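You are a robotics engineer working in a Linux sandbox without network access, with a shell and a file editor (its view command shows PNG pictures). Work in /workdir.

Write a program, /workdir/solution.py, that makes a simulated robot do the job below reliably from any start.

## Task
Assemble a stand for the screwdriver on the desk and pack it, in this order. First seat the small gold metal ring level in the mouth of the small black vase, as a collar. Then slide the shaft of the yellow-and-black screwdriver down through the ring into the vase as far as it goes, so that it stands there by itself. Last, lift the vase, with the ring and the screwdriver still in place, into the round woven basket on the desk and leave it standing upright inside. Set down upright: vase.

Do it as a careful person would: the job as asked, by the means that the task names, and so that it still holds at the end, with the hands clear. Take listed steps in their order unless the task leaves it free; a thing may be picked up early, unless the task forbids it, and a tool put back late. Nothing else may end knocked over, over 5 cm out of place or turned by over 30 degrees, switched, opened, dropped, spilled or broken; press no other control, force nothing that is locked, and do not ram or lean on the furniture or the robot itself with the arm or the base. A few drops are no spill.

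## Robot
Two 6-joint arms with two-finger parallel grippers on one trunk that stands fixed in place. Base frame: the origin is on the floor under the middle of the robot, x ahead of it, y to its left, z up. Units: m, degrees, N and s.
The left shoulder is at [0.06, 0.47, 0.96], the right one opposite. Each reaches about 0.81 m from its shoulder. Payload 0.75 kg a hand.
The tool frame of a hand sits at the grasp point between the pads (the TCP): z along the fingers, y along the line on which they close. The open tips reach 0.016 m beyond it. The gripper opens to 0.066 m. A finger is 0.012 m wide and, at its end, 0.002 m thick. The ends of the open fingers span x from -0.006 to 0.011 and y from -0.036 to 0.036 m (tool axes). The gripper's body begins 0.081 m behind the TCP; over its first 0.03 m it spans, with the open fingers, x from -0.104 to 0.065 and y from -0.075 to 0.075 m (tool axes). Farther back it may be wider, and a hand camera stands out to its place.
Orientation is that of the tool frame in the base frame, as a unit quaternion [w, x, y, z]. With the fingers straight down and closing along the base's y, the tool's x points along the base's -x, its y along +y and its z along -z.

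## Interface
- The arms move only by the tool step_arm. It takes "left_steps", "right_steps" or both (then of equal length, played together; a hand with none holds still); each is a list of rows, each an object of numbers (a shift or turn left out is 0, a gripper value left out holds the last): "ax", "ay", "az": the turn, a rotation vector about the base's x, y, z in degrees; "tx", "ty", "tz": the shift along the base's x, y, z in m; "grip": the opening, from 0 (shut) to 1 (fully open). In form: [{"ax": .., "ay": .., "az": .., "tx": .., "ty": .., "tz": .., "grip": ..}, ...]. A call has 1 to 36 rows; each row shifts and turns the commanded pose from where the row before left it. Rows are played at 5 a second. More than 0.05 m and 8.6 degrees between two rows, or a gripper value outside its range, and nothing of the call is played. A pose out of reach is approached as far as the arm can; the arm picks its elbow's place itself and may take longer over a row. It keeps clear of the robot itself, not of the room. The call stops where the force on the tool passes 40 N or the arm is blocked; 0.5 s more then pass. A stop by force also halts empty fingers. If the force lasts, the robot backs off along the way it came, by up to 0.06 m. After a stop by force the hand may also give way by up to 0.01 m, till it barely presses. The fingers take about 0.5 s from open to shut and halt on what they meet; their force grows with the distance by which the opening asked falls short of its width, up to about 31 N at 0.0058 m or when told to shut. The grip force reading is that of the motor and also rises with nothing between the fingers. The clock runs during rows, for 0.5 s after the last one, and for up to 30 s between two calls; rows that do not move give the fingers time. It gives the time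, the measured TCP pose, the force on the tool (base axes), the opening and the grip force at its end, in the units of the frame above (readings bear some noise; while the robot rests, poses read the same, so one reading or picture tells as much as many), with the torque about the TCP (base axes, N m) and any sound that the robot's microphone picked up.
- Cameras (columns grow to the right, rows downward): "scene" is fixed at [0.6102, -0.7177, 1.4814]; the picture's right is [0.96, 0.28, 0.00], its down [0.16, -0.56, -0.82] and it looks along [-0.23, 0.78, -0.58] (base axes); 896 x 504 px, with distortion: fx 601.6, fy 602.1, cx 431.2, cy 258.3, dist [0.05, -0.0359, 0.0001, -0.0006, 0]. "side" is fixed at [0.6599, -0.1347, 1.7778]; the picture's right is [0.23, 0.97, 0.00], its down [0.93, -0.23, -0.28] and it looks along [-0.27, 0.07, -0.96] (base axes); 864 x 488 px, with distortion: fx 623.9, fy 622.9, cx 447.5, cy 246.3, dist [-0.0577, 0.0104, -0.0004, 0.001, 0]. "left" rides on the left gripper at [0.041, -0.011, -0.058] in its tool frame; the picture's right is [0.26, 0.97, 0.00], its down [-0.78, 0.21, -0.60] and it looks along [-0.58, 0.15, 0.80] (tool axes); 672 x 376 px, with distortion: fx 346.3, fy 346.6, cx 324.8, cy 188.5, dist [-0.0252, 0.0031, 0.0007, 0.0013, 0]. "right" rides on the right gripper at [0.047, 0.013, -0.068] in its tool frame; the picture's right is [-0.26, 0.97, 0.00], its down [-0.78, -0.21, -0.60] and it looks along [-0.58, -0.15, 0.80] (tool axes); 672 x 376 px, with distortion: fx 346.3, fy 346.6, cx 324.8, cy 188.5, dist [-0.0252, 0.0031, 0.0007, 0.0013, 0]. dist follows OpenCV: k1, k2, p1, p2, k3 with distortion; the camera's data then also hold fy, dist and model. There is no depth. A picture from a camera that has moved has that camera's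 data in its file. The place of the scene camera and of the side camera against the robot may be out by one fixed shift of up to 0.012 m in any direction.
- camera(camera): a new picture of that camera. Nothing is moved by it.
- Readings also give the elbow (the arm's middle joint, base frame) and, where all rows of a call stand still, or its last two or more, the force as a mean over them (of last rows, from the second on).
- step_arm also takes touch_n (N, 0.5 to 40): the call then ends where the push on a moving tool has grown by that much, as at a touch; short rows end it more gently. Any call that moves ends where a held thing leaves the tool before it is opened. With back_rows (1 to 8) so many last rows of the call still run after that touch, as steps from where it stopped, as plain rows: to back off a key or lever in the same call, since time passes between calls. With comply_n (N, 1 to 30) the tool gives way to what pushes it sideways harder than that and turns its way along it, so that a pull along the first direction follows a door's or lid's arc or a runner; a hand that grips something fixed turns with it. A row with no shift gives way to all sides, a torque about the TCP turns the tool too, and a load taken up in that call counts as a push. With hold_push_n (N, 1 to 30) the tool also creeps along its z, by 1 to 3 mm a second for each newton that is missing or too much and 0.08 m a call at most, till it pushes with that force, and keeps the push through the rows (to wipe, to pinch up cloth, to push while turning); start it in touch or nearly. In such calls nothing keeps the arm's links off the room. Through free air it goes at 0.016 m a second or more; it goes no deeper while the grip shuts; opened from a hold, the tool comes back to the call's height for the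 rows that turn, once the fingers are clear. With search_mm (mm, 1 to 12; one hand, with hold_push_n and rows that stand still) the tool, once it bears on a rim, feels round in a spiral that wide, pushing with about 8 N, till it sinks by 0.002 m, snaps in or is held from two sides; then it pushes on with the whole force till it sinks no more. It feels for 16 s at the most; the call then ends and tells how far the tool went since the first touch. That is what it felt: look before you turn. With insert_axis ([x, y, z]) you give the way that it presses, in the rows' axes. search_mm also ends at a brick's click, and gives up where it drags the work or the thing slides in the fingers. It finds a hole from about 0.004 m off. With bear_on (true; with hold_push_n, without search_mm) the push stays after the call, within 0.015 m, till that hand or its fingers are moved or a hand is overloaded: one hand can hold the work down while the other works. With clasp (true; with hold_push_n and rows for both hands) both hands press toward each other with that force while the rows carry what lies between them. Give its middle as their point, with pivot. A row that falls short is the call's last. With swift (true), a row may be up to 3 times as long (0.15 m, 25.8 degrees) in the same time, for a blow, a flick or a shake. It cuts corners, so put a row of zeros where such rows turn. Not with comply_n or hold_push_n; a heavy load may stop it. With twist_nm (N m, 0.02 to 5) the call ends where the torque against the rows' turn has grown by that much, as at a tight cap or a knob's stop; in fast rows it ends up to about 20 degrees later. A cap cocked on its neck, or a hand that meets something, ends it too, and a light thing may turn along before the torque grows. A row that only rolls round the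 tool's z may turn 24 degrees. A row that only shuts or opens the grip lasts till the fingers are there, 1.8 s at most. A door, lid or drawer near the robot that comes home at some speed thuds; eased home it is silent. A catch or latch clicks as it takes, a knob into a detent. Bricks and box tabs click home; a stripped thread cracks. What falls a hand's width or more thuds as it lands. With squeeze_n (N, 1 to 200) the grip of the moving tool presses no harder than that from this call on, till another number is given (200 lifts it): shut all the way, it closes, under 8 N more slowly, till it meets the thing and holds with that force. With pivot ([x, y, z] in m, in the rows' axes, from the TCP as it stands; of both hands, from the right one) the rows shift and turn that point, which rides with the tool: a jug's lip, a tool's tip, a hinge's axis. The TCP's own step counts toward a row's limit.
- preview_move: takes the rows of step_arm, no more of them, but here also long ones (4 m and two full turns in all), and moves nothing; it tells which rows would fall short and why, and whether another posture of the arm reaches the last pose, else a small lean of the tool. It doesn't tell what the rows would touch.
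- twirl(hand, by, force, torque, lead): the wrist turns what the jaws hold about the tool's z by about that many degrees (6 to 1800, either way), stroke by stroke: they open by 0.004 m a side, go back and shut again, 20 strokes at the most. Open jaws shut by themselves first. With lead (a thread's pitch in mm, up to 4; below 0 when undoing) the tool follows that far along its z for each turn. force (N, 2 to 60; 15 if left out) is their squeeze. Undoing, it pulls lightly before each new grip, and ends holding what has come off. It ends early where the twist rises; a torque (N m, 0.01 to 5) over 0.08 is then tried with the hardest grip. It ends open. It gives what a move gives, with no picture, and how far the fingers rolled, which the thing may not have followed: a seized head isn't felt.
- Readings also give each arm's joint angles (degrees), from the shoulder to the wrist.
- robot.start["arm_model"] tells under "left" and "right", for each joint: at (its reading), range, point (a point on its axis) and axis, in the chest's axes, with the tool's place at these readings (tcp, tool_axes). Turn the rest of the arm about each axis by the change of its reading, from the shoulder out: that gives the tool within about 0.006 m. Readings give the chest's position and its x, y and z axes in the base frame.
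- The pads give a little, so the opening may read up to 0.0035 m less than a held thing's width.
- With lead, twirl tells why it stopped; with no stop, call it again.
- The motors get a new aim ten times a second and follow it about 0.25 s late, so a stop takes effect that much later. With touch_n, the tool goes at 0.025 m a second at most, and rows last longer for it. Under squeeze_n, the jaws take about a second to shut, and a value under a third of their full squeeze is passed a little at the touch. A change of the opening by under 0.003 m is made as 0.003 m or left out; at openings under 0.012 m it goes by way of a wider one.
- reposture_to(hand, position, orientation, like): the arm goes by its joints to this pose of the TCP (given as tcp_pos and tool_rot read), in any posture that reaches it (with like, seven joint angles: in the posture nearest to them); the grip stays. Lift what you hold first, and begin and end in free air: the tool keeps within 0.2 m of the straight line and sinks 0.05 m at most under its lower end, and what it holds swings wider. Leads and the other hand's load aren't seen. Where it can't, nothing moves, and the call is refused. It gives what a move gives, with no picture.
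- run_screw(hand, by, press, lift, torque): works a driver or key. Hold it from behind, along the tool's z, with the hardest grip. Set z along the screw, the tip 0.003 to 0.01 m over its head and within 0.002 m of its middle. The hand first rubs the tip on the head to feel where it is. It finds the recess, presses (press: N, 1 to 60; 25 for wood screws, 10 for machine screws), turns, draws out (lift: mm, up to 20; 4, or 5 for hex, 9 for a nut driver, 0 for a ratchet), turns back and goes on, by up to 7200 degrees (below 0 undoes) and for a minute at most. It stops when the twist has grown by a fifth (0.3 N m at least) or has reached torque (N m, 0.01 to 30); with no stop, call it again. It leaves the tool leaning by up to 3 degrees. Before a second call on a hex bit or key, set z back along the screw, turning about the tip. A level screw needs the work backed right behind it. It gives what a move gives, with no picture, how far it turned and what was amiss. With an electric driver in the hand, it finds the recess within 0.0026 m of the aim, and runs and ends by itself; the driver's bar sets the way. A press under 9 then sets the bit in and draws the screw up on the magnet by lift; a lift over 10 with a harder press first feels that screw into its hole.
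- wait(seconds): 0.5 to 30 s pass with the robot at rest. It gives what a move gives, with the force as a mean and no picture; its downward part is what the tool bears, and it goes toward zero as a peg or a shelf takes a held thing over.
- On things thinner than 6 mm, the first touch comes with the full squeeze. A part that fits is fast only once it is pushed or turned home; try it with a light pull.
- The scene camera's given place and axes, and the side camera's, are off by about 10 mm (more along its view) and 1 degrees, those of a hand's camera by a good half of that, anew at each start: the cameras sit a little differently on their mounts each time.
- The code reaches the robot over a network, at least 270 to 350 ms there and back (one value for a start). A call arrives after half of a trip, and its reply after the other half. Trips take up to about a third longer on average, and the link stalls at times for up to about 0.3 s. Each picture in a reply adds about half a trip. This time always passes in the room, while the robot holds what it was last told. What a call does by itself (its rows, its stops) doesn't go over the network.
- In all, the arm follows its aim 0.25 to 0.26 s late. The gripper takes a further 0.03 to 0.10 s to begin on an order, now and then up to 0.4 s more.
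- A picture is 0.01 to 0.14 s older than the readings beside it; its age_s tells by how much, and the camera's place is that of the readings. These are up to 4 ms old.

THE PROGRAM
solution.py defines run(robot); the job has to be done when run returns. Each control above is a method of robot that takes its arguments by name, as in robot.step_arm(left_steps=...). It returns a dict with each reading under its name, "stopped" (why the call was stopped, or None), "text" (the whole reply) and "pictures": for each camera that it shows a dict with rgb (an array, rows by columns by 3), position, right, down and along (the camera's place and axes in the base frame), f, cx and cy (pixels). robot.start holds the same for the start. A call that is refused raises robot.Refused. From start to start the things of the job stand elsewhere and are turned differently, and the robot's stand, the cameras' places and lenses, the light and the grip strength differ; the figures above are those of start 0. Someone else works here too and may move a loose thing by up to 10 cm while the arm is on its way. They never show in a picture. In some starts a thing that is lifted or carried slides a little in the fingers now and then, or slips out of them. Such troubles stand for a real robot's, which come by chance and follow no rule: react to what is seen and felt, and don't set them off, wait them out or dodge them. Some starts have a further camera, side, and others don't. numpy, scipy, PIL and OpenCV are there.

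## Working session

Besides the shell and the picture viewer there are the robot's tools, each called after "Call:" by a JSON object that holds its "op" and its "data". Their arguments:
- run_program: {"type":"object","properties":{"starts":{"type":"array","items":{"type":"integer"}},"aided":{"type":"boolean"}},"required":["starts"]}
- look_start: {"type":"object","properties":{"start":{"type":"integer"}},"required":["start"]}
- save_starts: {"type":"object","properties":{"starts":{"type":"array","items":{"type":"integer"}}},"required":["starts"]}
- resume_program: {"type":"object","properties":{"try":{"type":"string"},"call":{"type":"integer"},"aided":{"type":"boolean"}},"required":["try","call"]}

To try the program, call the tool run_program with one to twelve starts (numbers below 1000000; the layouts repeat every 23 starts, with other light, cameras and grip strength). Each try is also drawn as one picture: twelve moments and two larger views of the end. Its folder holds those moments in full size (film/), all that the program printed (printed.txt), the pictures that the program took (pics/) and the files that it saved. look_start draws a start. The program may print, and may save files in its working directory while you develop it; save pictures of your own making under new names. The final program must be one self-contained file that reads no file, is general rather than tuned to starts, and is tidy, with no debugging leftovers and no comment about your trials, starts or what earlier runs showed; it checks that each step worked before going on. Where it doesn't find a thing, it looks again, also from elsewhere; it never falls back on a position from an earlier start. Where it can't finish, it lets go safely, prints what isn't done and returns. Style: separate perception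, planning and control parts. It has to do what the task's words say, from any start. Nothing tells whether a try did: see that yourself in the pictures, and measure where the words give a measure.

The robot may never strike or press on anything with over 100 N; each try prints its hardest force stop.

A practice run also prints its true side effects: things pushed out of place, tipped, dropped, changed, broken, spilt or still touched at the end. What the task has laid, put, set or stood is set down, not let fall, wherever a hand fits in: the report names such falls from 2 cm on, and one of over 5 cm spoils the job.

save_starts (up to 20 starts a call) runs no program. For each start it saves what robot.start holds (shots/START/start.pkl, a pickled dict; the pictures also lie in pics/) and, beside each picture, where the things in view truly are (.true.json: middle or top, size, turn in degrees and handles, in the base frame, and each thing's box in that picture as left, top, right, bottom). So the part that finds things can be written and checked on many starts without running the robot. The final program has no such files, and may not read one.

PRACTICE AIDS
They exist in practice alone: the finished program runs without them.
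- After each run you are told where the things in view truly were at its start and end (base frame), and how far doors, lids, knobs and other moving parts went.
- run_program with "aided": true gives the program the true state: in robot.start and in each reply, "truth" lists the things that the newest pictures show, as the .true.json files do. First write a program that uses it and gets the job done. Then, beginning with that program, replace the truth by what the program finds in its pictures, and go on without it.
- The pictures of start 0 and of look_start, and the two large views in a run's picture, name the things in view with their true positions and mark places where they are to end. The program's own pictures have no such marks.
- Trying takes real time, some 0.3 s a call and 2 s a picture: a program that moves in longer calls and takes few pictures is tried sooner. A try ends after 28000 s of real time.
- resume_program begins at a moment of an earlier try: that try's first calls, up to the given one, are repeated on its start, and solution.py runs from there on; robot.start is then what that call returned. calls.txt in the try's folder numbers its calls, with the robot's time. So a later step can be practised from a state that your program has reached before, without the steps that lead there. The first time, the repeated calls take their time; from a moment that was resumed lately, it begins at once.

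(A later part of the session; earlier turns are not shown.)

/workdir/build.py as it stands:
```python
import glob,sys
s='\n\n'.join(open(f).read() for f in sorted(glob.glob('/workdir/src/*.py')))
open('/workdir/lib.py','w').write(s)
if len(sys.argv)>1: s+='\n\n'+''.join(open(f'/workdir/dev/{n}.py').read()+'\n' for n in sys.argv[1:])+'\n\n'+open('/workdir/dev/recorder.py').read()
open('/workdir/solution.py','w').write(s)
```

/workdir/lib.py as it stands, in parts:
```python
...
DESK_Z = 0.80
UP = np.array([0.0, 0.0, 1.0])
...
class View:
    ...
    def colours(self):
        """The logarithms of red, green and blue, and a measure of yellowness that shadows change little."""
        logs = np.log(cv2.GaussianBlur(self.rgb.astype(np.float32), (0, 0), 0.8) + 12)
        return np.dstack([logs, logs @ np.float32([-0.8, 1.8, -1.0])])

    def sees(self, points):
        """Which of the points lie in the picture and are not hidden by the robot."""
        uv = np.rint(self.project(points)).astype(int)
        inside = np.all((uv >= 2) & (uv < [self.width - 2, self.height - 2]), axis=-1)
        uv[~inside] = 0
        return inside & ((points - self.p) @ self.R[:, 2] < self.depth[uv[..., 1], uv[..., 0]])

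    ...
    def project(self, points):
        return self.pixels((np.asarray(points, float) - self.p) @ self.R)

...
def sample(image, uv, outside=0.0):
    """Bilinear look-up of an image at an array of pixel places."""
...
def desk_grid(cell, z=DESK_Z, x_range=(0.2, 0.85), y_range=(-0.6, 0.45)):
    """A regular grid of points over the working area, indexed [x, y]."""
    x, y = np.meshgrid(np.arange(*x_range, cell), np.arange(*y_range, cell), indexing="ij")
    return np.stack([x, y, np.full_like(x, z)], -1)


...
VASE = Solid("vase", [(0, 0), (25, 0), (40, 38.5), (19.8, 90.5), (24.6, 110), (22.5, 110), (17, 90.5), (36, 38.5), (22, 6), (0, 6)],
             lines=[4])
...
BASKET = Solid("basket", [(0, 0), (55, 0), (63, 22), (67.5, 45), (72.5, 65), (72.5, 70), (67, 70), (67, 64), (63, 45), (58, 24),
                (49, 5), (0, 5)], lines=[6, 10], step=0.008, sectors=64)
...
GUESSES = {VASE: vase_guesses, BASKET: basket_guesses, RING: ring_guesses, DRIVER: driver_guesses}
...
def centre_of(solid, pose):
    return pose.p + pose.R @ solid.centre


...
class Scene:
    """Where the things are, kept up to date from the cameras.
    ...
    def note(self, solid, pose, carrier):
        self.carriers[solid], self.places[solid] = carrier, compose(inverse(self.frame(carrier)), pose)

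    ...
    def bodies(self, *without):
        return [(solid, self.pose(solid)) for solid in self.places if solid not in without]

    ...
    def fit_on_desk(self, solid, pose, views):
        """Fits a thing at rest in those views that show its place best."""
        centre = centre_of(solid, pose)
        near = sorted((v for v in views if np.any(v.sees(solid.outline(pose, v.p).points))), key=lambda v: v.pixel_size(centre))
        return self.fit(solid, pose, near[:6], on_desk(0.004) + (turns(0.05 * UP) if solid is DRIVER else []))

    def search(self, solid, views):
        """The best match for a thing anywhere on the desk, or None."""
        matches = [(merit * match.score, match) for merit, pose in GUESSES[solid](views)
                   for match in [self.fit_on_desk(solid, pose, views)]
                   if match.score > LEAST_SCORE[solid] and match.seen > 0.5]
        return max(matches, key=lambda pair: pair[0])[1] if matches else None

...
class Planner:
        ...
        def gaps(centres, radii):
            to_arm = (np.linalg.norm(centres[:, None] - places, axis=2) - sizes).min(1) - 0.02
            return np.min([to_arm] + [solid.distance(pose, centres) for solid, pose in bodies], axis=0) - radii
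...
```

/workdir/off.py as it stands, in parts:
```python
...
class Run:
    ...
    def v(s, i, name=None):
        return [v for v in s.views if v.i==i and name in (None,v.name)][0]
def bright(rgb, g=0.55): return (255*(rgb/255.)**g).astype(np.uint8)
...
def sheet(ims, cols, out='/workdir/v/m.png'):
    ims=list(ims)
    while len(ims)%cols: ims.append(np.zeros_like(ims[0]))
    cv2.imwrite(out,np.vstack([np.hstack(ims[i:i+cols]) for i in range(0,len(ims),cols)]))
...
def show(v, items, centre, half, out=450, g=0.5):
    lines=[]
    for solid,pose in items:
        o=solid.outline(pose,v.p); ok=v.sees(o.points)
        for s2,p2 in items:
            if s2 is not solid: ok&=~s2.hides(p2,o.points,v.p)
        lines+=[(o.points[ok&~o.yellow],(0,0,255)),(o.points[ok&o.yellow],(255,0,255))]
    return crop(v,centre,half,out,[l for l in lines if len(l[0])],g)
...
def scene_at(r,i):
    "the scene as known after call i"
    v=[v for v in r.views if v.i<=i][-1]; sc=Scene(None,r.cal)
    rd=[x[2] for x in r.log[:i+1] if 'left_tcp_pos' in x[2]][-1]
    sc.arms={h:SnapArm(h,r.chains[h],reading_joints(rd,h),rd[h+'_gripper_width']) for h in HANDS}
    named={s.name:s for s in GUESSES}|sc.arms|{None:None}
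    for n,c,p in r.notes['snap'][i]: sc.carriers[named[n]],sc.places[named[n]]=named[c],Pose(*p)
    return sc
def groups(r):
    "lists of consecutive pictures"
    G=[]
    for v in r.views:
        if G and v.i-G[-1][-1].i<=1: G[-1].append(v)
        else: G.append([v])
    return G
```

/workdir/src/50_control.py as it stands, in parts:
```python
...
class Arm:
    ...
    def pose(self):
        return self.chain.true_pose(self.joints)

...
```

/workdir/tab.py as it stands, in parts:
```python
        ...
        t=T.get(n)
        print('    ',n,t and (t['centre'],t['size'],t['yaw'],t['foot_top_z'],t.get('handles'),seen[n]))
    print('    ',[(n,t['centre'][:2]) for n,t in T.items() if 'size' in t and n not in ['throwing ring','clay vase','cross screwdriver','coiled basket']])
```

View /workdir/v/m.png

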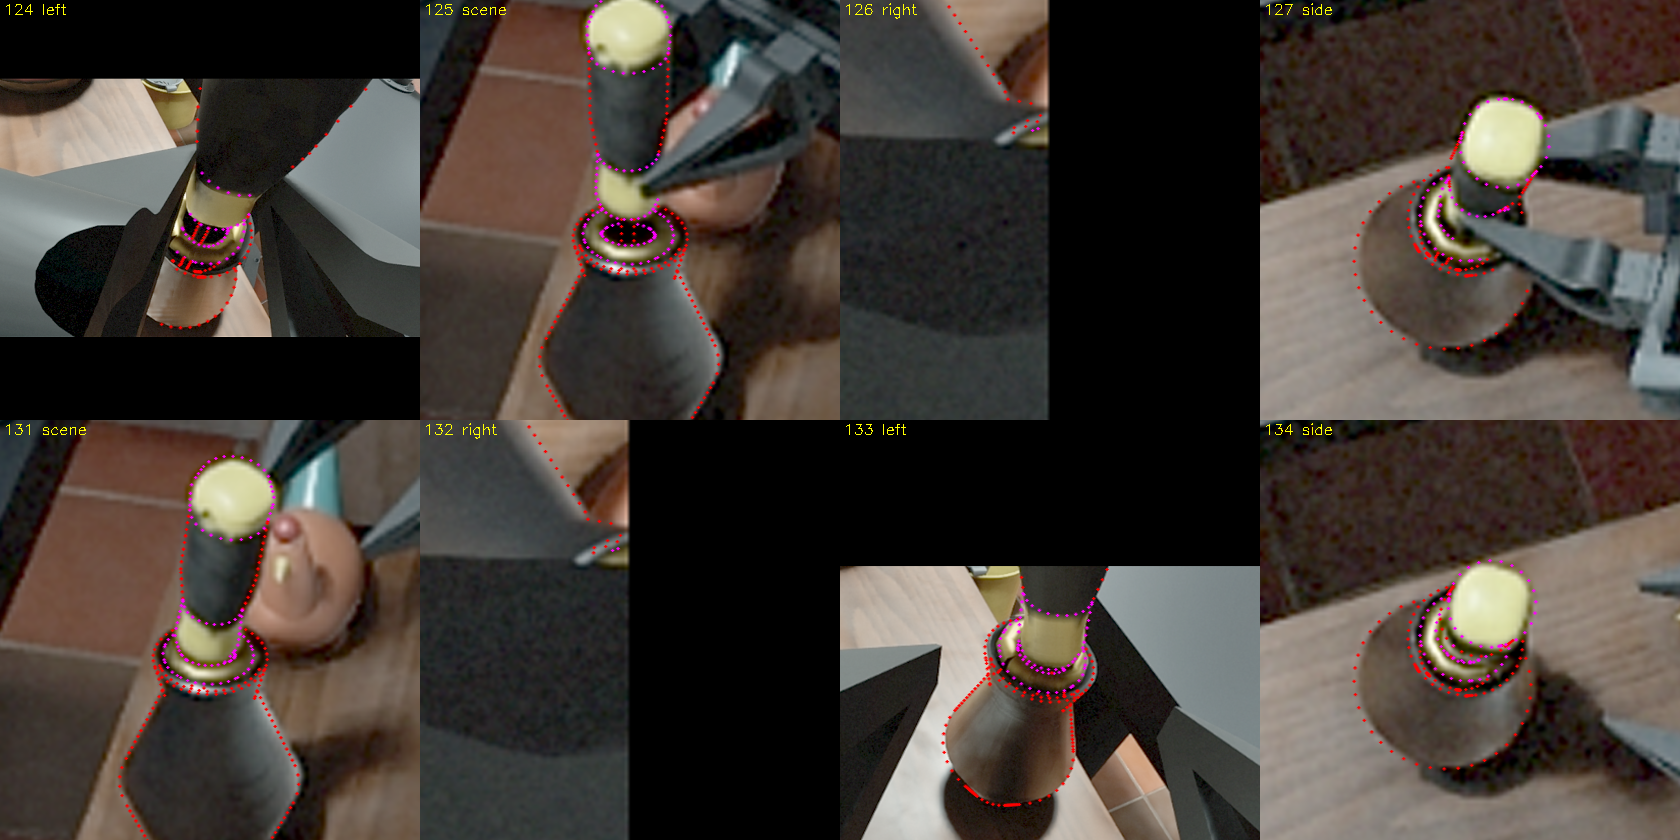

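```bash
cd /workdir && cat > t3.py <<'E'
from off import *
for name in sys.argv[1:]:
  r=Run(name); ims=[]
  for g in groups(r):
    i=g[-1].i
    if i<42 or not r.notes['snap'].get(i-1): continue
    sc=scene_at(r,i-1); out=f'{i} '+'+'.join(v.name[:2] for v in g)
    for s in [s for s,c in sc.carriers.items() if c is None]:
        m=sc.fit_on_desk(s,sc.pose(s),g); out+=' | %s %.2f/%.1f %2.0f'%(s.name[:4],m.score,m.seen,1000*np.linalg.norm(centre_of(s,m.pose)-centre_of(s,sc.pose(s))))
    print(out)
  ims=[show(v,sc.bodies(BASKET),sc.pose(VASE).p+UP*.06,0.09,420) for v in g]+[cv2.resize(g[0].rgb[...,::-1],(420,420))]
  if name==sys.argv[1]: sheet(ims,3)
E
python3 t3.py 018_start2 018_start4
```

```text
45 le+sc+si | vase 0.18/1.3  0 | bask 0.21/2.3  1 | ring 0.59/2.8  1 | scre 0.29/3.0  1
48 le+sc | vase 0.18/0.1  2 | bask 0.24/1.3  0 | ring 0.61/2.0  0 | scre 0.35/2.0  0
51 le+sc | vase 0.00/0.0  0 | bask 0.21/1.1  0 | ring 0.61/2.0  1 | scre 0.38/2.0  0
57 le+sc | vase 0.21/0.2  2 | bask 0.23/1.1  0 | scre 0.32/1.6  1
60 le+sc | vase 0.35/1.6  0 | bask 0.22/1.0  0 | scre 0.30/1.7  0
65 le+sc | vase 0.34/1.6  0 | bask 0.21/1.0  0 | scre 0.32/1.7  0
68 le+sc | vase 0.39/1.4  0 | bask 0.21/1.0  0 | scre 0.32/1.7  0
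80 le+sc+si | vase 0.25/1.9  0 | bask 0.20/2.0  1 | scre 0.27/2.8  0
83 le+sc | vase 0.31/1.6  0 | bask 0.23/1.7  0 | scre 0.28/1.3  2
91 le+sc+si | vase 0.31/1.8  0 | bask 0.19/2.5  1 | scre 0.27/2.3  1
96 ri+sc+si | vase 0.19/0.8  1 | bask 0.20/1.5  1 | scre 0.31/2.2  1
99 ri+sc | vase 0.18/0.2  4 | bask 0.22/1.1  0 | scre 0.38/1.5  0
102 ri+sc | vase 0.16/0.7  1 | bask 0.18/1.1  1 | scre 0.37/1.4  0
45 le+sc+si | vase 0.17/1.1  1 | bask 0.25/2.6  1 | ring 0.60/2.2  1 | scre 0.31/2.8  1
48 le+sc | vase 0.00/0.0  0 | bask 0.24/1.3  0 | ring 0.65/1.9  0 | scre 0.36/1.8  1
51 le+sc | vase 0.00/0.0  0 | bask 0.21/1.1  0 | ring 0.65/2.0  0 | scre 0.38/1.7  0
59 le+sc | vase 0.18/0.3  2 | bask 0.25/1.3  0 | scre 0.34/1.5  1
62 le+sc | vase 0.25/1.4  1 | bask 0.22/1.0  0 | scre 0.29/1.5  1
65 le+sc | vase 0.32/1.5  0 | bask 0.22/1.0  0 | scre 0.32/1.5  0
68 le+sc | vase 0.35/1.3  0 | bask 0.22/1.0  0 | scre 0.32/1.5  0
80 le+sc+si | vase 0.36/1.6  1 | bask 0.20/2.0  0 | scre 0.27/2.7  0
83 le+sc | vase 0.31/1.5  1 | bask 0.22/1.0  0 | scre 0.29/1.4  0
92 le+sc+si | vase 0.35/1.6  0 | bask 0.20/2.0  0 | scre 0.26/2.4  0
96 le+sc+si | vase 0.24/1.3  2 | bask 0.20/2.0  0 | scre 0.33/2.2  1
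99 le+sc | vase 0.15/0.3  2 | bask 0.23/1.0  0 | scre 0.38/1.4  1
102 le+sc | vase 0.12/0.3  1 | bask 0.22/1.0  0 | scre 0.40/1.3  0
107 le+sc | vase 0.39/0.3  1 | bask 0.23/1.0  0
112 le+sc+ri+si | vase 0.21/2.8  2 | bask 0.26/3.7  1
117 le+sc+ri+si | vase 0.22/2.8  0 | bask 0.25/3.6  0
122 le+sc+ri+si | vase 0.26/2.7  1 | bask 0.25/3.5  0
127 le+sc+ri+si | vase 0.32/2.5  0 | bask 0.25/3.1  0
134 sc+ri+le+si | vase 0.30/3.0  1 | bask 0.24/3.0  0
139 ri+sc+si | vase 0.28/2.0  1 | bask 0.18/2.0  2
142 ri+sc | vase 0.42/1.2  2 | bask 0.22/1.0  1
145 ri+sc | vase 0.44/1.1  1 | bask 0.22/1.0  0
150 ri+sc | bask 0.22/1.0  0
154 ri+sc+si | bask 0.15/1.5  1
158 ri+sc+si | bask 0.24/1.4  1
166 sc+le+ri | bask 0.27/1.7  0
```

View /workdir/v/m.png

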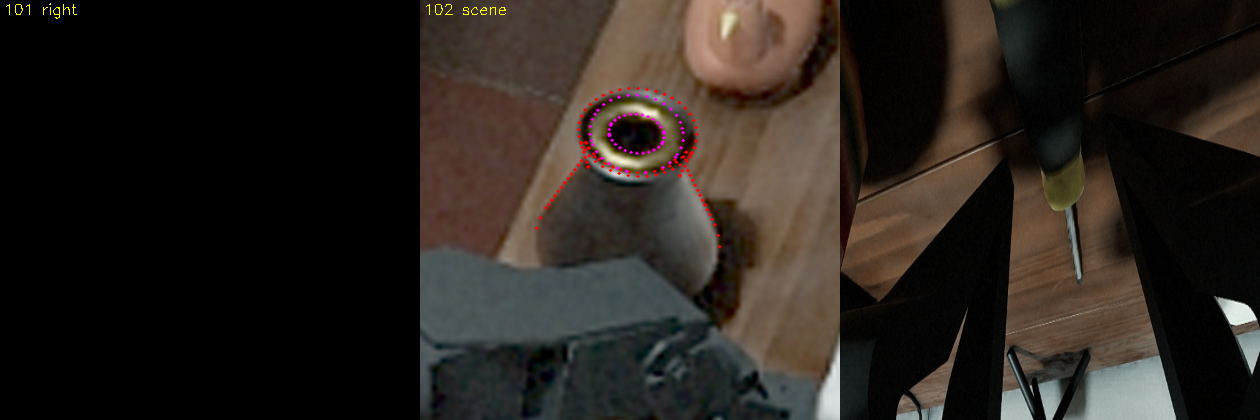

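```bash
cd /workdir && cat > t6.py <<'E'
from off import *
import time
def bare_desk(views, cell=0.0015):
    grid = desk_grid(cell)
    def smooth(image, mm): return cv2.GaussianBlur(image, (0, 0), mm / 1000 / cell)
    grains, shown = [], []
    for view in views:
        green = smooth(sample(view.colours[..., 1].copy(), view.project(grid)), 1.0)
        grain = green - smooth(green, 4)
        shown.append(view.sees(grid))
        grains.append(grain / np.sqrt(smooth(grain ** 2, 6) + 0.004 ** 2) * shown[-1])
    total = np.sum(grains, axis=0); out=[]
    for grain, seen in zip(grains, shown):
        rest = total - grain
        agreement = smooth(grain * rest, 6) / np.sqrt(smooth(grain ** 2, 6) * smooth(rest ** 2, 6) + 0.3)
        out.append(agreement * seen)
    return grid, out, total
r=Run(sys.argv[1]); V=[v for v in r.views if v.i<=41]; t=time.time(); grid,A,total=bare_desk(V); print(time.time()-t,len(V))
ims=[]
for k in (5,7,9,13,16,18,20,21):
    v=V[k]; o=sample(bright(v.rgb)[...,::-1].copy(),v.project(grid)); o[A[k]>0.6]=o[A[k]>0.6]*[0.6,1,0.6]+[0,0,0]
    ims.append(cv2.resize(o,None,fx=.8,fy=.8))
ims.append(cv2.resize(cv2.cvtColor((np.clip(np.sum(np.array(A)>0.6,0),0,5)*50).astype(np.uint8),cv2.COLOR_GRAY2BGR),None,fx=.8,fy=.8))
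sheet(ims,3)
E
python3 t6.py 018_start4
```

```text
1.5891785621643066 24
```

View /workdir/v/m.png

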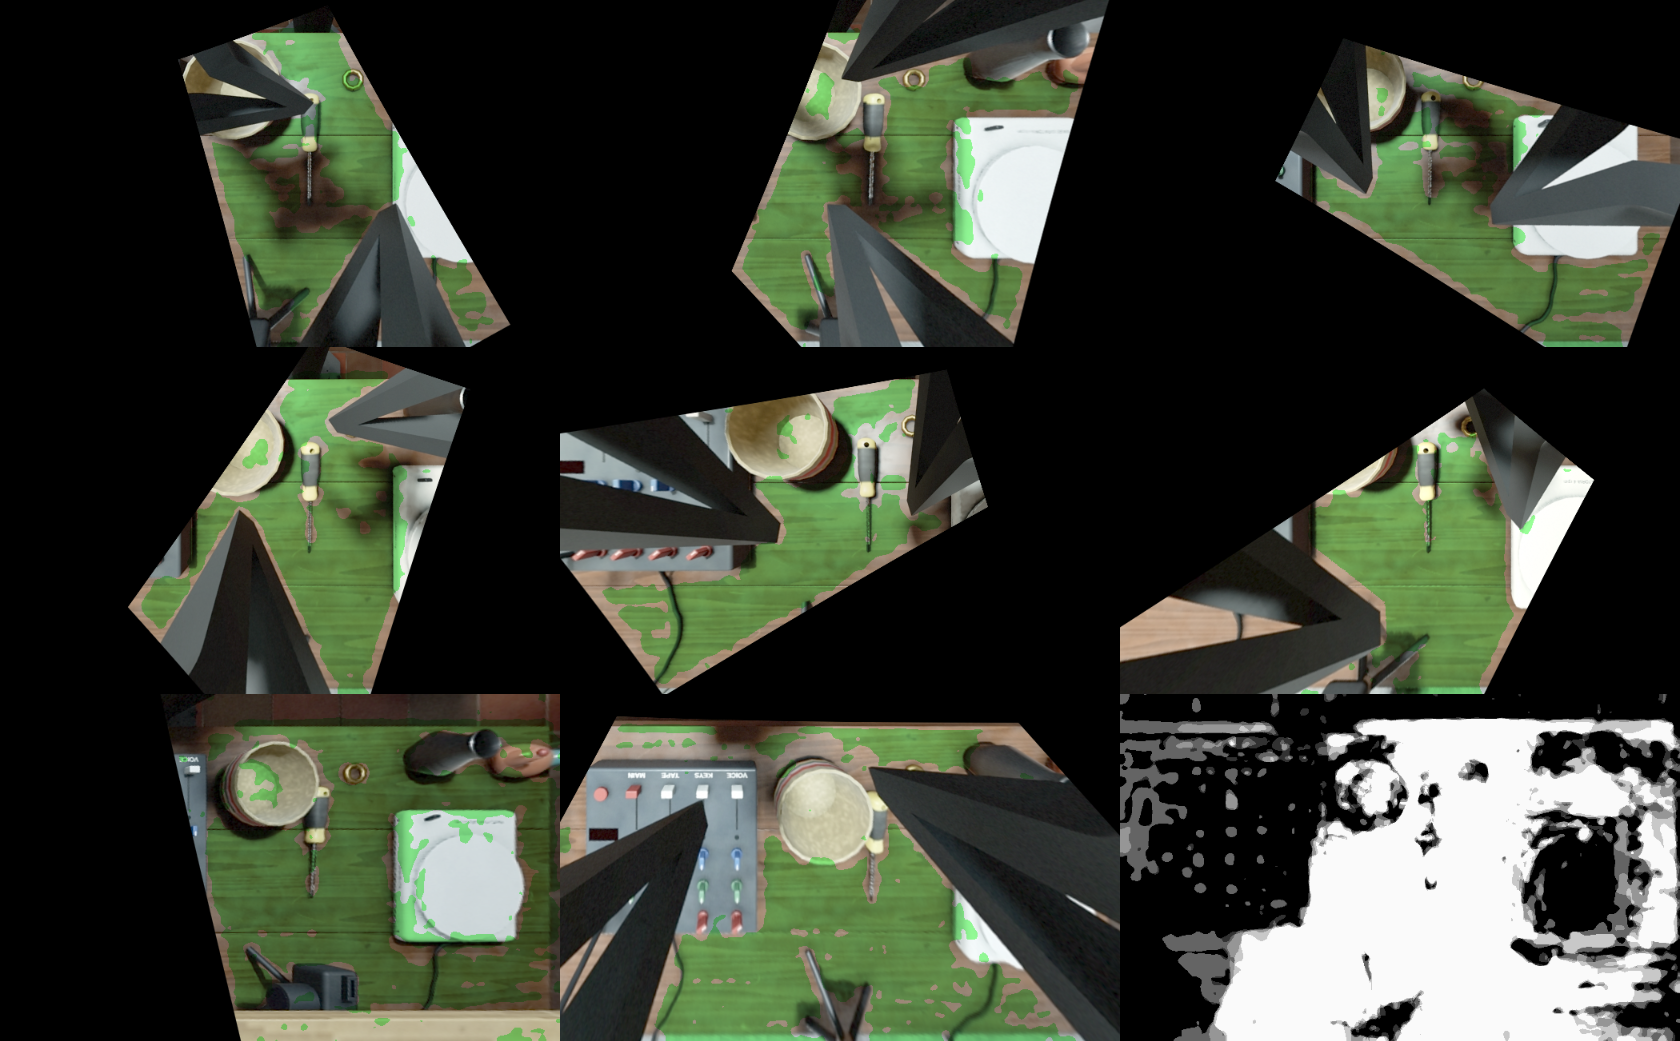

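```bash
cd /workdir && cat > src/35_clutter.py <<'E'
def bare_desk(views, cell):
    """For each view, the cells of the desk where it shows the same wood grain as the other views do."""
    def smooth(image, width):
        return cv2.GaussianBlur(image, (0, 0), width / cell)

    grid, grains, woody = desk_grid(cell), [], []
    for view in views:
        shown = view.sees(grid)
        red, green, blue, _ = cv2.split(smooth(sample(view.colours, view.project(grid)), 0.001))
        grain = green - smooth(green, 0.004)
        grains.append(grain / np.sqrt(smooth(grain ** 2, 0.006) + 0.004 ** 2) * shown)
        woody.append((shown, smooth(red - blue, 0.002)))
    total, masks = np.sum(grains, axis=0), []
    for grain, (shown, warmth) in zip(grains, woody):
        rest = total - grain
        agrees = shown & (smooth(grain * rest, 0.006) > 0.55 * np.sqrt(smooth(grain ** 2, 0.006) * smooth(rest ** 2, 0.006) + 0.3))
        usual = np.median(warmth[agrees]) if agrees.any() else 0.0
        masks.append(agrees & (np.abs(warmth - usual) < 0.1 + 0.4 * abs(usual)))
    return masks


class Clutter:
    """The space over the desk that other things may fill: all that no camera has seen the bare desk through."""

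    VOXEL = 0.008

    def __init__(self, views, bodies, cell=0.0015):
        layers = np.arange(DESK_Z + self.VOXEL / 2, DESK_Z + 0.125, self.VOXEL)
        voxels = np.stack([desk_grid(self.VOXEL, z) for z in layers], axis=2)
        self.origin, sightings = voxels[0, 0, 0], np.zeros(voxels.shape[:3])
        for view, bare in zip(views, bare_desk(views, cell)):
            behind = view.p + (voxels - view.p) * (DESK_Z - view.p[2]) / (voxels[..., 2:] - view.p[2])
            sightings += sample(bare.astype(np.float32), (behind - self.origin)[..., 1::-1] / cell)
        filled = sightings < 1.5
        for solid, pose in bodies:
            filled &= solid.distance(pose, voxels.reshape(-1, 3)).reshape(filled.shape) > 0.022
        self.filled = filled
        self.gaps = (ndimage.distance_transform_edt(~filled) - 0.5) * self.VOXEL

    def distance(self, points):
        places = (points - self.origin) / self.VOXEL
        above = np.maximum(places[:, 2] - self.gaps.shape[2] + 1, 0) * self.VOXEL
        return np.hypot(ndimage.map_coordinates(self.gaps, places.T, order=1, mode="nearest"), above)
E
python3 build.py; cat > t6.py <<'E'
from off import *
import time
ims=[]
for name in sys.argv[1:]:
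    r=Run(name); V=[v for v in r.views if v.i<=41]; sc=Scene(None,r.cal)
    for s in GUESSES: sc.note(s,sc.search(s,V).pose,None)
    t=time.time(); c=Clutter(V,sc.bodies()); print(time.time()-t)
    H=(c.filled*np.arange(1,c.filled.shape[2]+1)).max(2)
    im=cv2.applyColorMap((H*255/c.filled.shape[2]).astype(np.uint8),cv2.COLORMAP_TURBO); im=cv2.resize(im,None,fx=6,fy=6,interpolation=0)
    def px(p): return tuple(((np.array(p[:2])-c.origin[:2])[::-1]/c.VOXEL*6+3).astype(int).tolist())
    for n,t in V[-1].T.items():
        if 'size' in t:
            a=np.array(t['centre']); s=np.array(t['size']); s=s[[1,0,2]] if abs(abs(t['yaw'])-90)<20 else s
            cv2.rectangle(im,px(a-s/2),px(a+s/2),(255,255,255),1); cv2.putText(im,'%s %.0f'%(n[-6:],1000*(t['foot_top_z'][1]-.8)),px(a),0,.45,(255,255,255),1)
    ims.append(im)
sheet(ims,2)
E
python3 t6.py 018_start4 018_start2 014_start20 012_start18
```

```text
2.0242300033569336
1.953517198562622
1.535780906677246
1.536661148071289
```

View /workdir/v/m.png

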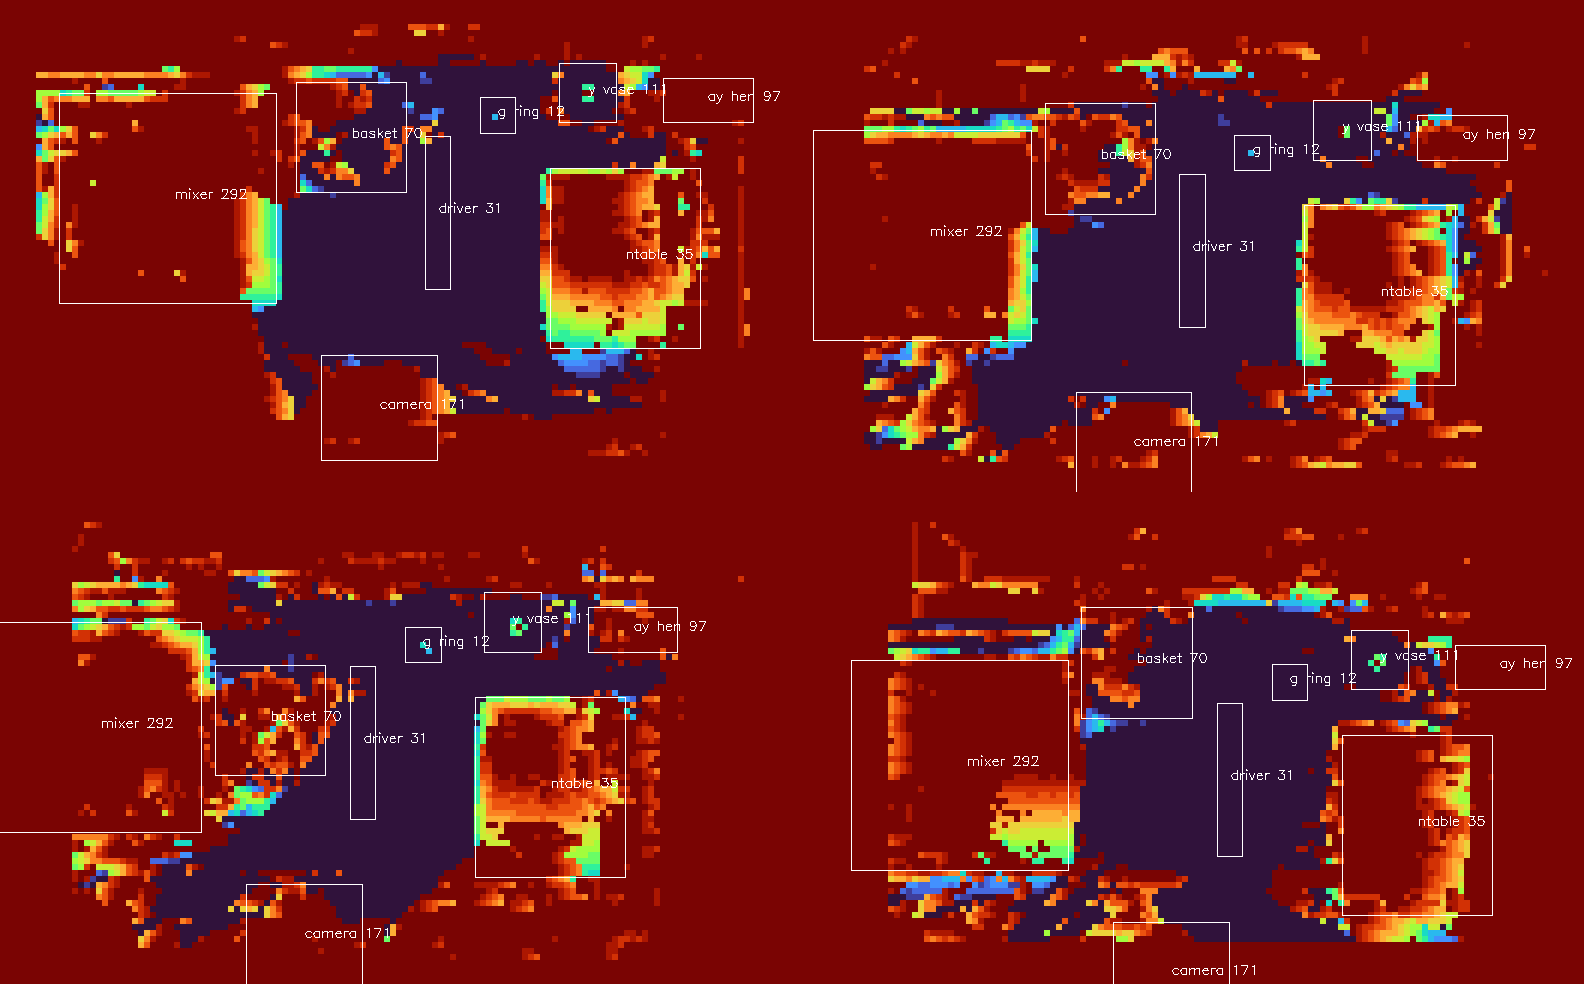

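```bash
cd /workdir && ls && wc -l src/*.py dev/*.py && cat build.py && cat src/00*.py src/10_geometry.py
```

```text
__pycache__
a1.py
a2.py
a3.py
a4.py
a5.py
ba.py
build.py
camvar.py
crops.py
dev
devlib.py
fing.py
fing2.py
fit1.py
kin.py
layouts.npy
lib.py
mkstate.py
mont.py
off.py
pics
prof.py
runs
sfm.py
shots
solution.py
src
start0
survey.py
t1.py
t2.py
t3.py
t4.py
t5.py
t6.py
tab.py
v
  282 src/10_geometry.py
  157 src/20_calibration.py
  378 src/30_perception.py
   43 src/35_clutter.py
  187 src/40_planning.py
  146 src/50_control.py
  178 src/60_job.py
    9 dev/all.py
   18 dev/common.py
   27 dev/fine.py
   10 dev/fing.py
   33 dev/geo.py
   24 dev/press.py
   27 dev/recorder.py
   38 dev/ring.py
    2 dev/state.py
    2 dev/surv.py
 1561 total
import glob,sys
s='\n\n'.join(open(f).read() for f in sorted(glob.glob('/workdir/src/*.py')))
open('/workdir/lib.py','w').write(s)
if len(sys.argv)>1: s+='\n\n'+''.join(open(f'/workdir/dev/{n}.py').read()+'\n' for n in sys.argv[1:])+'\n\n'+open('/workdir/dev/recorder.py').read()
open('/workdir/solution.py','w').write(s)
"""Builds a screwdriver stand from a vase and a ring, and packs it into a basket.

The parts, in order: geometry, calibration, perception, planning, control, and the job itself.
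Lengths are in metres and angles in radians, unless a name says otherwise.
"""
from collections import namedtuple
from functools import cached_property
from itertools import combinations, product

import cv2
import numpy as np
from scipy import ndimage
from scipy.optimize import least_squares
from scipy.spatial.transform import Rotation

# ======================================================================================
# Geometry
# ======================================================================================

HANDS = ("left", "right")
DESK_Z = 0.80
UP = np.array([0.0, 0.0, 1.0])
JOINTS = [0, 1, 3, 4, 5, 6]  # the entries of a seven-joint reading that really turn

Pose = namedtuple("Pose", "p R")

# The corners of the near and the far finger as the hand's camera sees them, in the tool frame;
# y is counted outward from the finger's pad.
FINGER_OUTLINES = np.array([[[14.6, 10.2, -9.4], [9.9, -0.3, 14.2], [0.1, -0.6, 13.3], [-14.6, 3.5, -29.4]],
                            [[14.3, 9.7, -9.6], [8.9, -0.5, 15.8], [-0.8, -1.0, 14.7], [-14.4, 1.9, -29.3]]]) / 1000
# Spheres (x, y, z, radius) that wrap a finger, with y counted as above, and the body of the hand.
FINGER_SPHERES = np.array([[4, 1.5, 12, 4], [2.5, 4, 2, 7], [-3, 8, -10, 7], [5, 8, -10, 7], [-7, 11, -22, 8.5],
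                           [7, 11, -22, 8.5], [-11, 15.5, -36, 11], [11, 15.5, -36, 11], [-16, 17, -52, 11],
                           [0, 17, -52, 11], [16, 17, -52, 11], [-9, 17, -68, 12], [9, 17, -68, 12]]) / 1000
HAND_SPHERES = np.array([[0, y, -88, 20] for y in (-57, -28, 0, 28, 57)]
                        + [[x, side * y, z, r] for side in (-1, 1)
                           for x, y, z, r in ((49, 11, -80, 15), (-87, 16, -108, 20), (-66, 12, -116, 18))]
                        + [[-32, 0, -100, 18], [-30, 0, -120, 20], [0, 0, -115, 25], [0, 0, -145, 36], [0, 0, -175, 33]]) / 1000
FINGER_COUNT = 2 * len(FINGER_SPHERES)
PAD_MIDDLE = 0.003  # the middle of a fingertip along the tool's x
TIP_LENGTH = 0.016  # how far the fingertips reach beyond the TCP
FULL_OPENING = 0.066


class Setback(Exception):
    """A step did not work out, but may be tried again."""


def unit(v):
    v = np.asarray(v, float)
    return v / np.maximum(np.linalg.norm(v, axis=-1, keepdims=True), 1e-12)


def turn(vector):
    """The rotation matrix of a rotation vector."""
    return cv2.Rodrigues(np.asarray(vector, float))[0]


def turn_vector(matrix):
    return Rotation.from_matrix(matrix).as_rotvec()


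def angle_between(a, b):
    return float(np.arccos(np.clip(unit(a) @ unit(b), -1, 1)))


def heading(yaw):
    return np.array([np.cos(yaw), np.sin(yaw), 0.0])


def frame_about(axis):
    """A rotation matrix whose third column is the axis."""
    z = unit(axis)
    x = unit(np.cross([0.0, 1.0, 0.0] if abs(z[1]) < 0.9 else UP, z))
    return np.column_stack([x, np.cross(z, x), z])


def tool_axes(yaw, tilt, roll=0.0):
    """Fingers down, leant toward the heading by tilt, then rocked about that heading by roll."""
    return turn(UP * yaw) @ turn([roll, 0, 0]) @ turn([0, -tilt, 0]) @ np.diag([-1.0, 1.0, -1.0])


def compose(outer, inner):
    """The pose of something that is given in the frame of another pose."""
    return Pose(outer.p + outer.R @ inner.p, outer.R @ inner.R)


def inverse(pose):
    return Pose(-pose.R.T @ pose.p, pose.R.T)


def shifted(pose, shift):
    return Pose(pose.p + shift, pose.R)


def eased(count):
    """Shares of a way, from its first step to its end, with shorter steps at both ends."""
    if count < 3:
        return np.arange(1, count + 1) / count
    steps = np.r_[0.5, np.ones(count - 1), 0.5]
    return np.cumsum(steps) / steps.sum()


def reading_pose(reading, hand):
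    w, x, y, z = reading[hand + "_tool_rot"]
    return Pose(np.array(reading[hand + "_tcp_pos"], float), Rotation.from_quat([x, y, z, w]).as_matrix())


def reading_joints(reading, hand):
    return np.radians(np.array(reading[hand + "_joint angles"], float)[JOINTS])


def finger_corners(hand, opening):
    """The corners of both fingers' outlines in the tool frame."""
    corners = FINGER_OUTLINES.copy()
    corners[..., 1] = (corners[..., 1] + opening / 2) * np.array([[1], [-1]]) * (1 if hand == "right" else -1)
    return corners


class Chain:
    """The kinematics of one arm, with the zero errors of its joints once they are calibrated."""

    def __init__(self, start, hand):
        model = start["arm_model"][hand]
        chest = np.array(start["chest position"], float)
        self.home = np.radians(np.array(model["at"])[JOINTS])
        self.limits = np.radians(np.array(model["range"])[JOINTS])
        self.points = np.array(model["point"])[JOINTS] + chest
        self.axes = unit(np.array(model["axis"])[JOINTS])
        self.tool = Pose(np.array(model["tcp"]) + chest,
                         Rotation.from_matrix(np.array(model["tool_axes"]).T).as_matrix())
        self.shoulder = self.points[1]
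        self.zero_error = np.zeros(6)

    def links(self, q):
        """The tool's pose, and a point on each joint's axis and that axis, for joint angles q."""
        R, t, points, axes = np.eye(3), np.zeros(3), [], []
        for point, axis, angle in zip(self.points, self.axes, q - self.home):
            points.append(R @ point + t)
            axes.append(R @ axis)
            R = R @ turn(axis * angle)
            t = points[-1] - R @ point
        return Pose(R @ self.tool.p + t, R @ self.tool.R), np.array(points), np.array(axes)

    def pose(self, q):
        return self.links(q)[0]

    def true_pose(self, q):
        """Where the tool really is when the joints read q."""
        return self.pose(q + self.zero_error)

    def spheres(self, q, opening):
        """Centres and radii of spheres that wrap the fingers, the hand and the arm, in that order."""
        tool, points, _ = self.links(q + self.zero_error)
        finger = FINGER_SPHERES + [0, opening / 2, 0, 0]
        hand = np.vstack([finger, finger * [1, -1, 1, 1], HAND_SPHERES])
        arm = np.vstack([np.linspace(points[4], points[2], 9), np.linspace(points[2], points[1], 7)])
        return np.vstack([tool.p + hand[:, :3] @ tool.R.T, arm]), np.r_[hand[:, 3], [0.034] * 9, [0.05] * 7]

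    def correction(self, q, zero_error=None):
        """The rigid motion (R, t) that takes what is read at joint angles q to what is true."""
        read = self.pose(q)
        true = self.pose(q + (self.zero_error if zero_error is None else zero_error))
        R = true.R @ read.R.T
        return R, true.p - R @ read.p

    def allows(self, q):
        return bool(np.all(q > self.limits[:, 0] + 0.05) and np.all(q < self.limits[:, 1] - 0.05))

    def postures(self, goal):
        """The joint readings, one for each way that the wrist can bend, that put the tool at a true pose."""
        wrist = goal.p + goal.R @ self.tool.R.T @ (self.points[4] - self.tool.p)
        lengths = np.linalg.norm(self.points[[2, 4]] - self.points[[1, 2]], axis=1)
        if np.linalg.norm(wrist - self.shoulder) > lengths.sum() - 0.002:
            return []
        q = np.r_[self.home[:3], 0.0, 0.0, 0.0]
        for _ in range(20):
            pose, points, axes = self.links(q)
            if np.linalg.norm(wrist - points[4]) < 1e-4:
                break
            step = np.linalg.lstsq(np.cross(axes[:3], points[4] - points[:3]).T, wrist - points[4], rcond=None)[0]
            q[:3] += np.clip(step, -0.4, 0.4)
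        else:
            return []
        frame = np.column_stack([axes[3], axes[4], np.cross(axes[3], axes[4])])
        M = frame.T @ goal.R @ pose.R.T @ frame
        found = [np.r_[q[:3], np.arctan2(s * M[1, 0], -s * M[2, 0]), s * np.arccos(np.clip(M[0, 0], -1, 1)),
                       np.arctan2(s * M[0, 1], s * M[0, 2])] - self.zero_error for s in (1, -1)]
        return [q for q in found if self.allows(q)]

    def solve(self, goal, seed, free_axis=None):
        """Joint readings near the seed that put the tool at a true pose, or None.

        With free_axis the tool may end turned about that axis, and the forearm keeps its roll.
        """
        q = np.array(seed, float)
        keep = np.eye(3) if free_axis is None else frame_about(free_axis)[:, :2].T
        moving = [0, 1, 2, 3, 4, 5] if free_axis is None else [0, 1, 2, 4, 5]
        for _ in range(40):
            pose, points, axes = self.links(q + self.zero_error)
            if free_axis is None:
                twist = turn_vector(goal.R @ pose.R.T)
            else:
                twist = np.cross(pose.R @ goal.R.T @ free_axis, free_axis)
            miss = np.r_[goal.p - pose.p, 0.2 * keep @ twist]
            if np.abs(miss).max() < 2e-5:
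                return q if self.allows(q) else None
            jacobian = np.vstack([np.cross(axes, pose.p - points).T, 0.2 * keep @ axes.T])[:, moving]
            step = np.linalg.solve(jacobian.T @ jacobian + 2e-6 * np.eye(len(moving)), jacobian.T @ miss)
            q[moving] += step * min(1.0, 0.4 / max(np.abs(step).max(), 1e-9))
        return None


class View:
    """One picture together with the best known place of its camera."""

    def __init__(self, name, picture, reading):
        self.name = name
        self.rgb = np.asarray(picture["rgb"])
        self.height, self.width = self.rgb.shape[:2]
        self.K = np.array([[picture["f"], 0, picture["cx"]],
                           [0, picture.get("fy", picture["f"]), picture["cy"]], [0, 0, 1.0]])
        self.dist = np.array(picture.get("dist", np.zeros(5)), float)
        axes = np.column_stack([picture["right"], picture["down"], picture["along"]])
        self.given = Pose(np.array(picture["position"], float), Rotation.from_matrix(axes).as_matrix())
        self.p, self.R = self.given
        self.joints = {hand: reading_joints(reading, hand) for hand in HANDS}
        self.openings = {hand: reading[hand + "_gripper_width"] for hand in HANDS}
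        self.tool = reading_pose(reading, name) if name in HANDS else None
        self.depth = np.full((self.height, self.width), 9.0, np.float32)  # how far the robot leaves the view free

    @cached_property
    def colours(self):
        """The logarithms of red, green and blue, and a measure of yellowness that shadows change little."""
        logs = np.log(cv2.GaussianBlur(self.rgb.astype(np.float32), (0, 0), 0.8) + 12)
        return np.dstack([logs, logs @ np.float32([-0.8, 1.8, -1.0])])

    def sees(self, points):
        """Which of the points lie in the picture and are not hidden by the robot."""
        uv = np.rint(self.project(points)).astype(int)
        inside = np.all((uv >= 2) & (uv < [self.width - 2, self.height - 2]), axis=-1)
        uv[~inside] = 0
        return inside & ((points - self.p) @ self.R[:, 2] < self.depth[uv[..., 1], uv[..., 0]])

    def pixels(self, local):
        """The pixels of points that are given in the camera's own axes."""
        depth = np.maximum(local[..., 2], 1e-3)
        x, y = local[..., 0] / depth, local[..., 1] / depth
        r2 = np.minimum(x * x + y * y, 1.6)
        k1, k2, p1, p2, k3 = self.dist
        radial = 1 + r2 * (k1 + r2 * (k2 + r2 * k3))
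        u = x * radial + 2 * p1 * x * y + p2 * (r2 + 2 * x * x)
        v = y * radial + p1 * (r2 + 2 * y * y) + 2 * p2 * x * y
        uv = np.stack([self.K[0, 0] * u + self.K[0, 2], self.K[1, 1] * v + self.K[1, 2]], -1)
        return np.where(local[..., 2:] > 1e-3, np.clip(uv, -2e4, 2e4), -2e4)

    def project(self, points):
        return self.pixels((np.asarray(points, float) - self.p) @ self.R)

    def local_rays(self, uv):
        flat = cv2.undistortPoints(np.asarray(uv, float).reshape(-1, 1, 2), self.K, self.dist).reshape(-1, 2)
        return np.column_stack([flat, np.ones(len(flat))])

    def pixel_size(self, point):
        """The width that one pixel covers at a point."""
        return float(np.linalg.norm(point - self.p)) / self.K[0, 0]


def sample(image, uv, outside=0.0):
    """Bilinear look-up of an image at an array of pixel places."""
    shape = uv.shape[:-1]
    flat = uv.reshape(-1, 2).astype(np.float32)
    count = len(flat)
    grid = np.resize(flat, (count // 1024 + 1, 1024, 2))
    values = cv2.remap(image, grid, None, cv2.INTER_LINEAR, borderValue=(outside,) * 4)
    return values.reshape(-1, *image.shape[2:])[:count].reshape(*shape, *image.shape[2:])


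def desk_grid(cell, z=DESK_Z, x_range=(0.2, 0.85), y_range=(-0.6, 0.45)):
    """A regular grid of points over the working area, indexed [x, y]."""
    x, y = np.meshgrid(np.arange(*x_range, cell), np.arange(*y_range, cell), indexing="ij")
    return np.stack([x, y, np.full_like(x, z)], -1)cat: 'src/00*.py': No such file or directory
```

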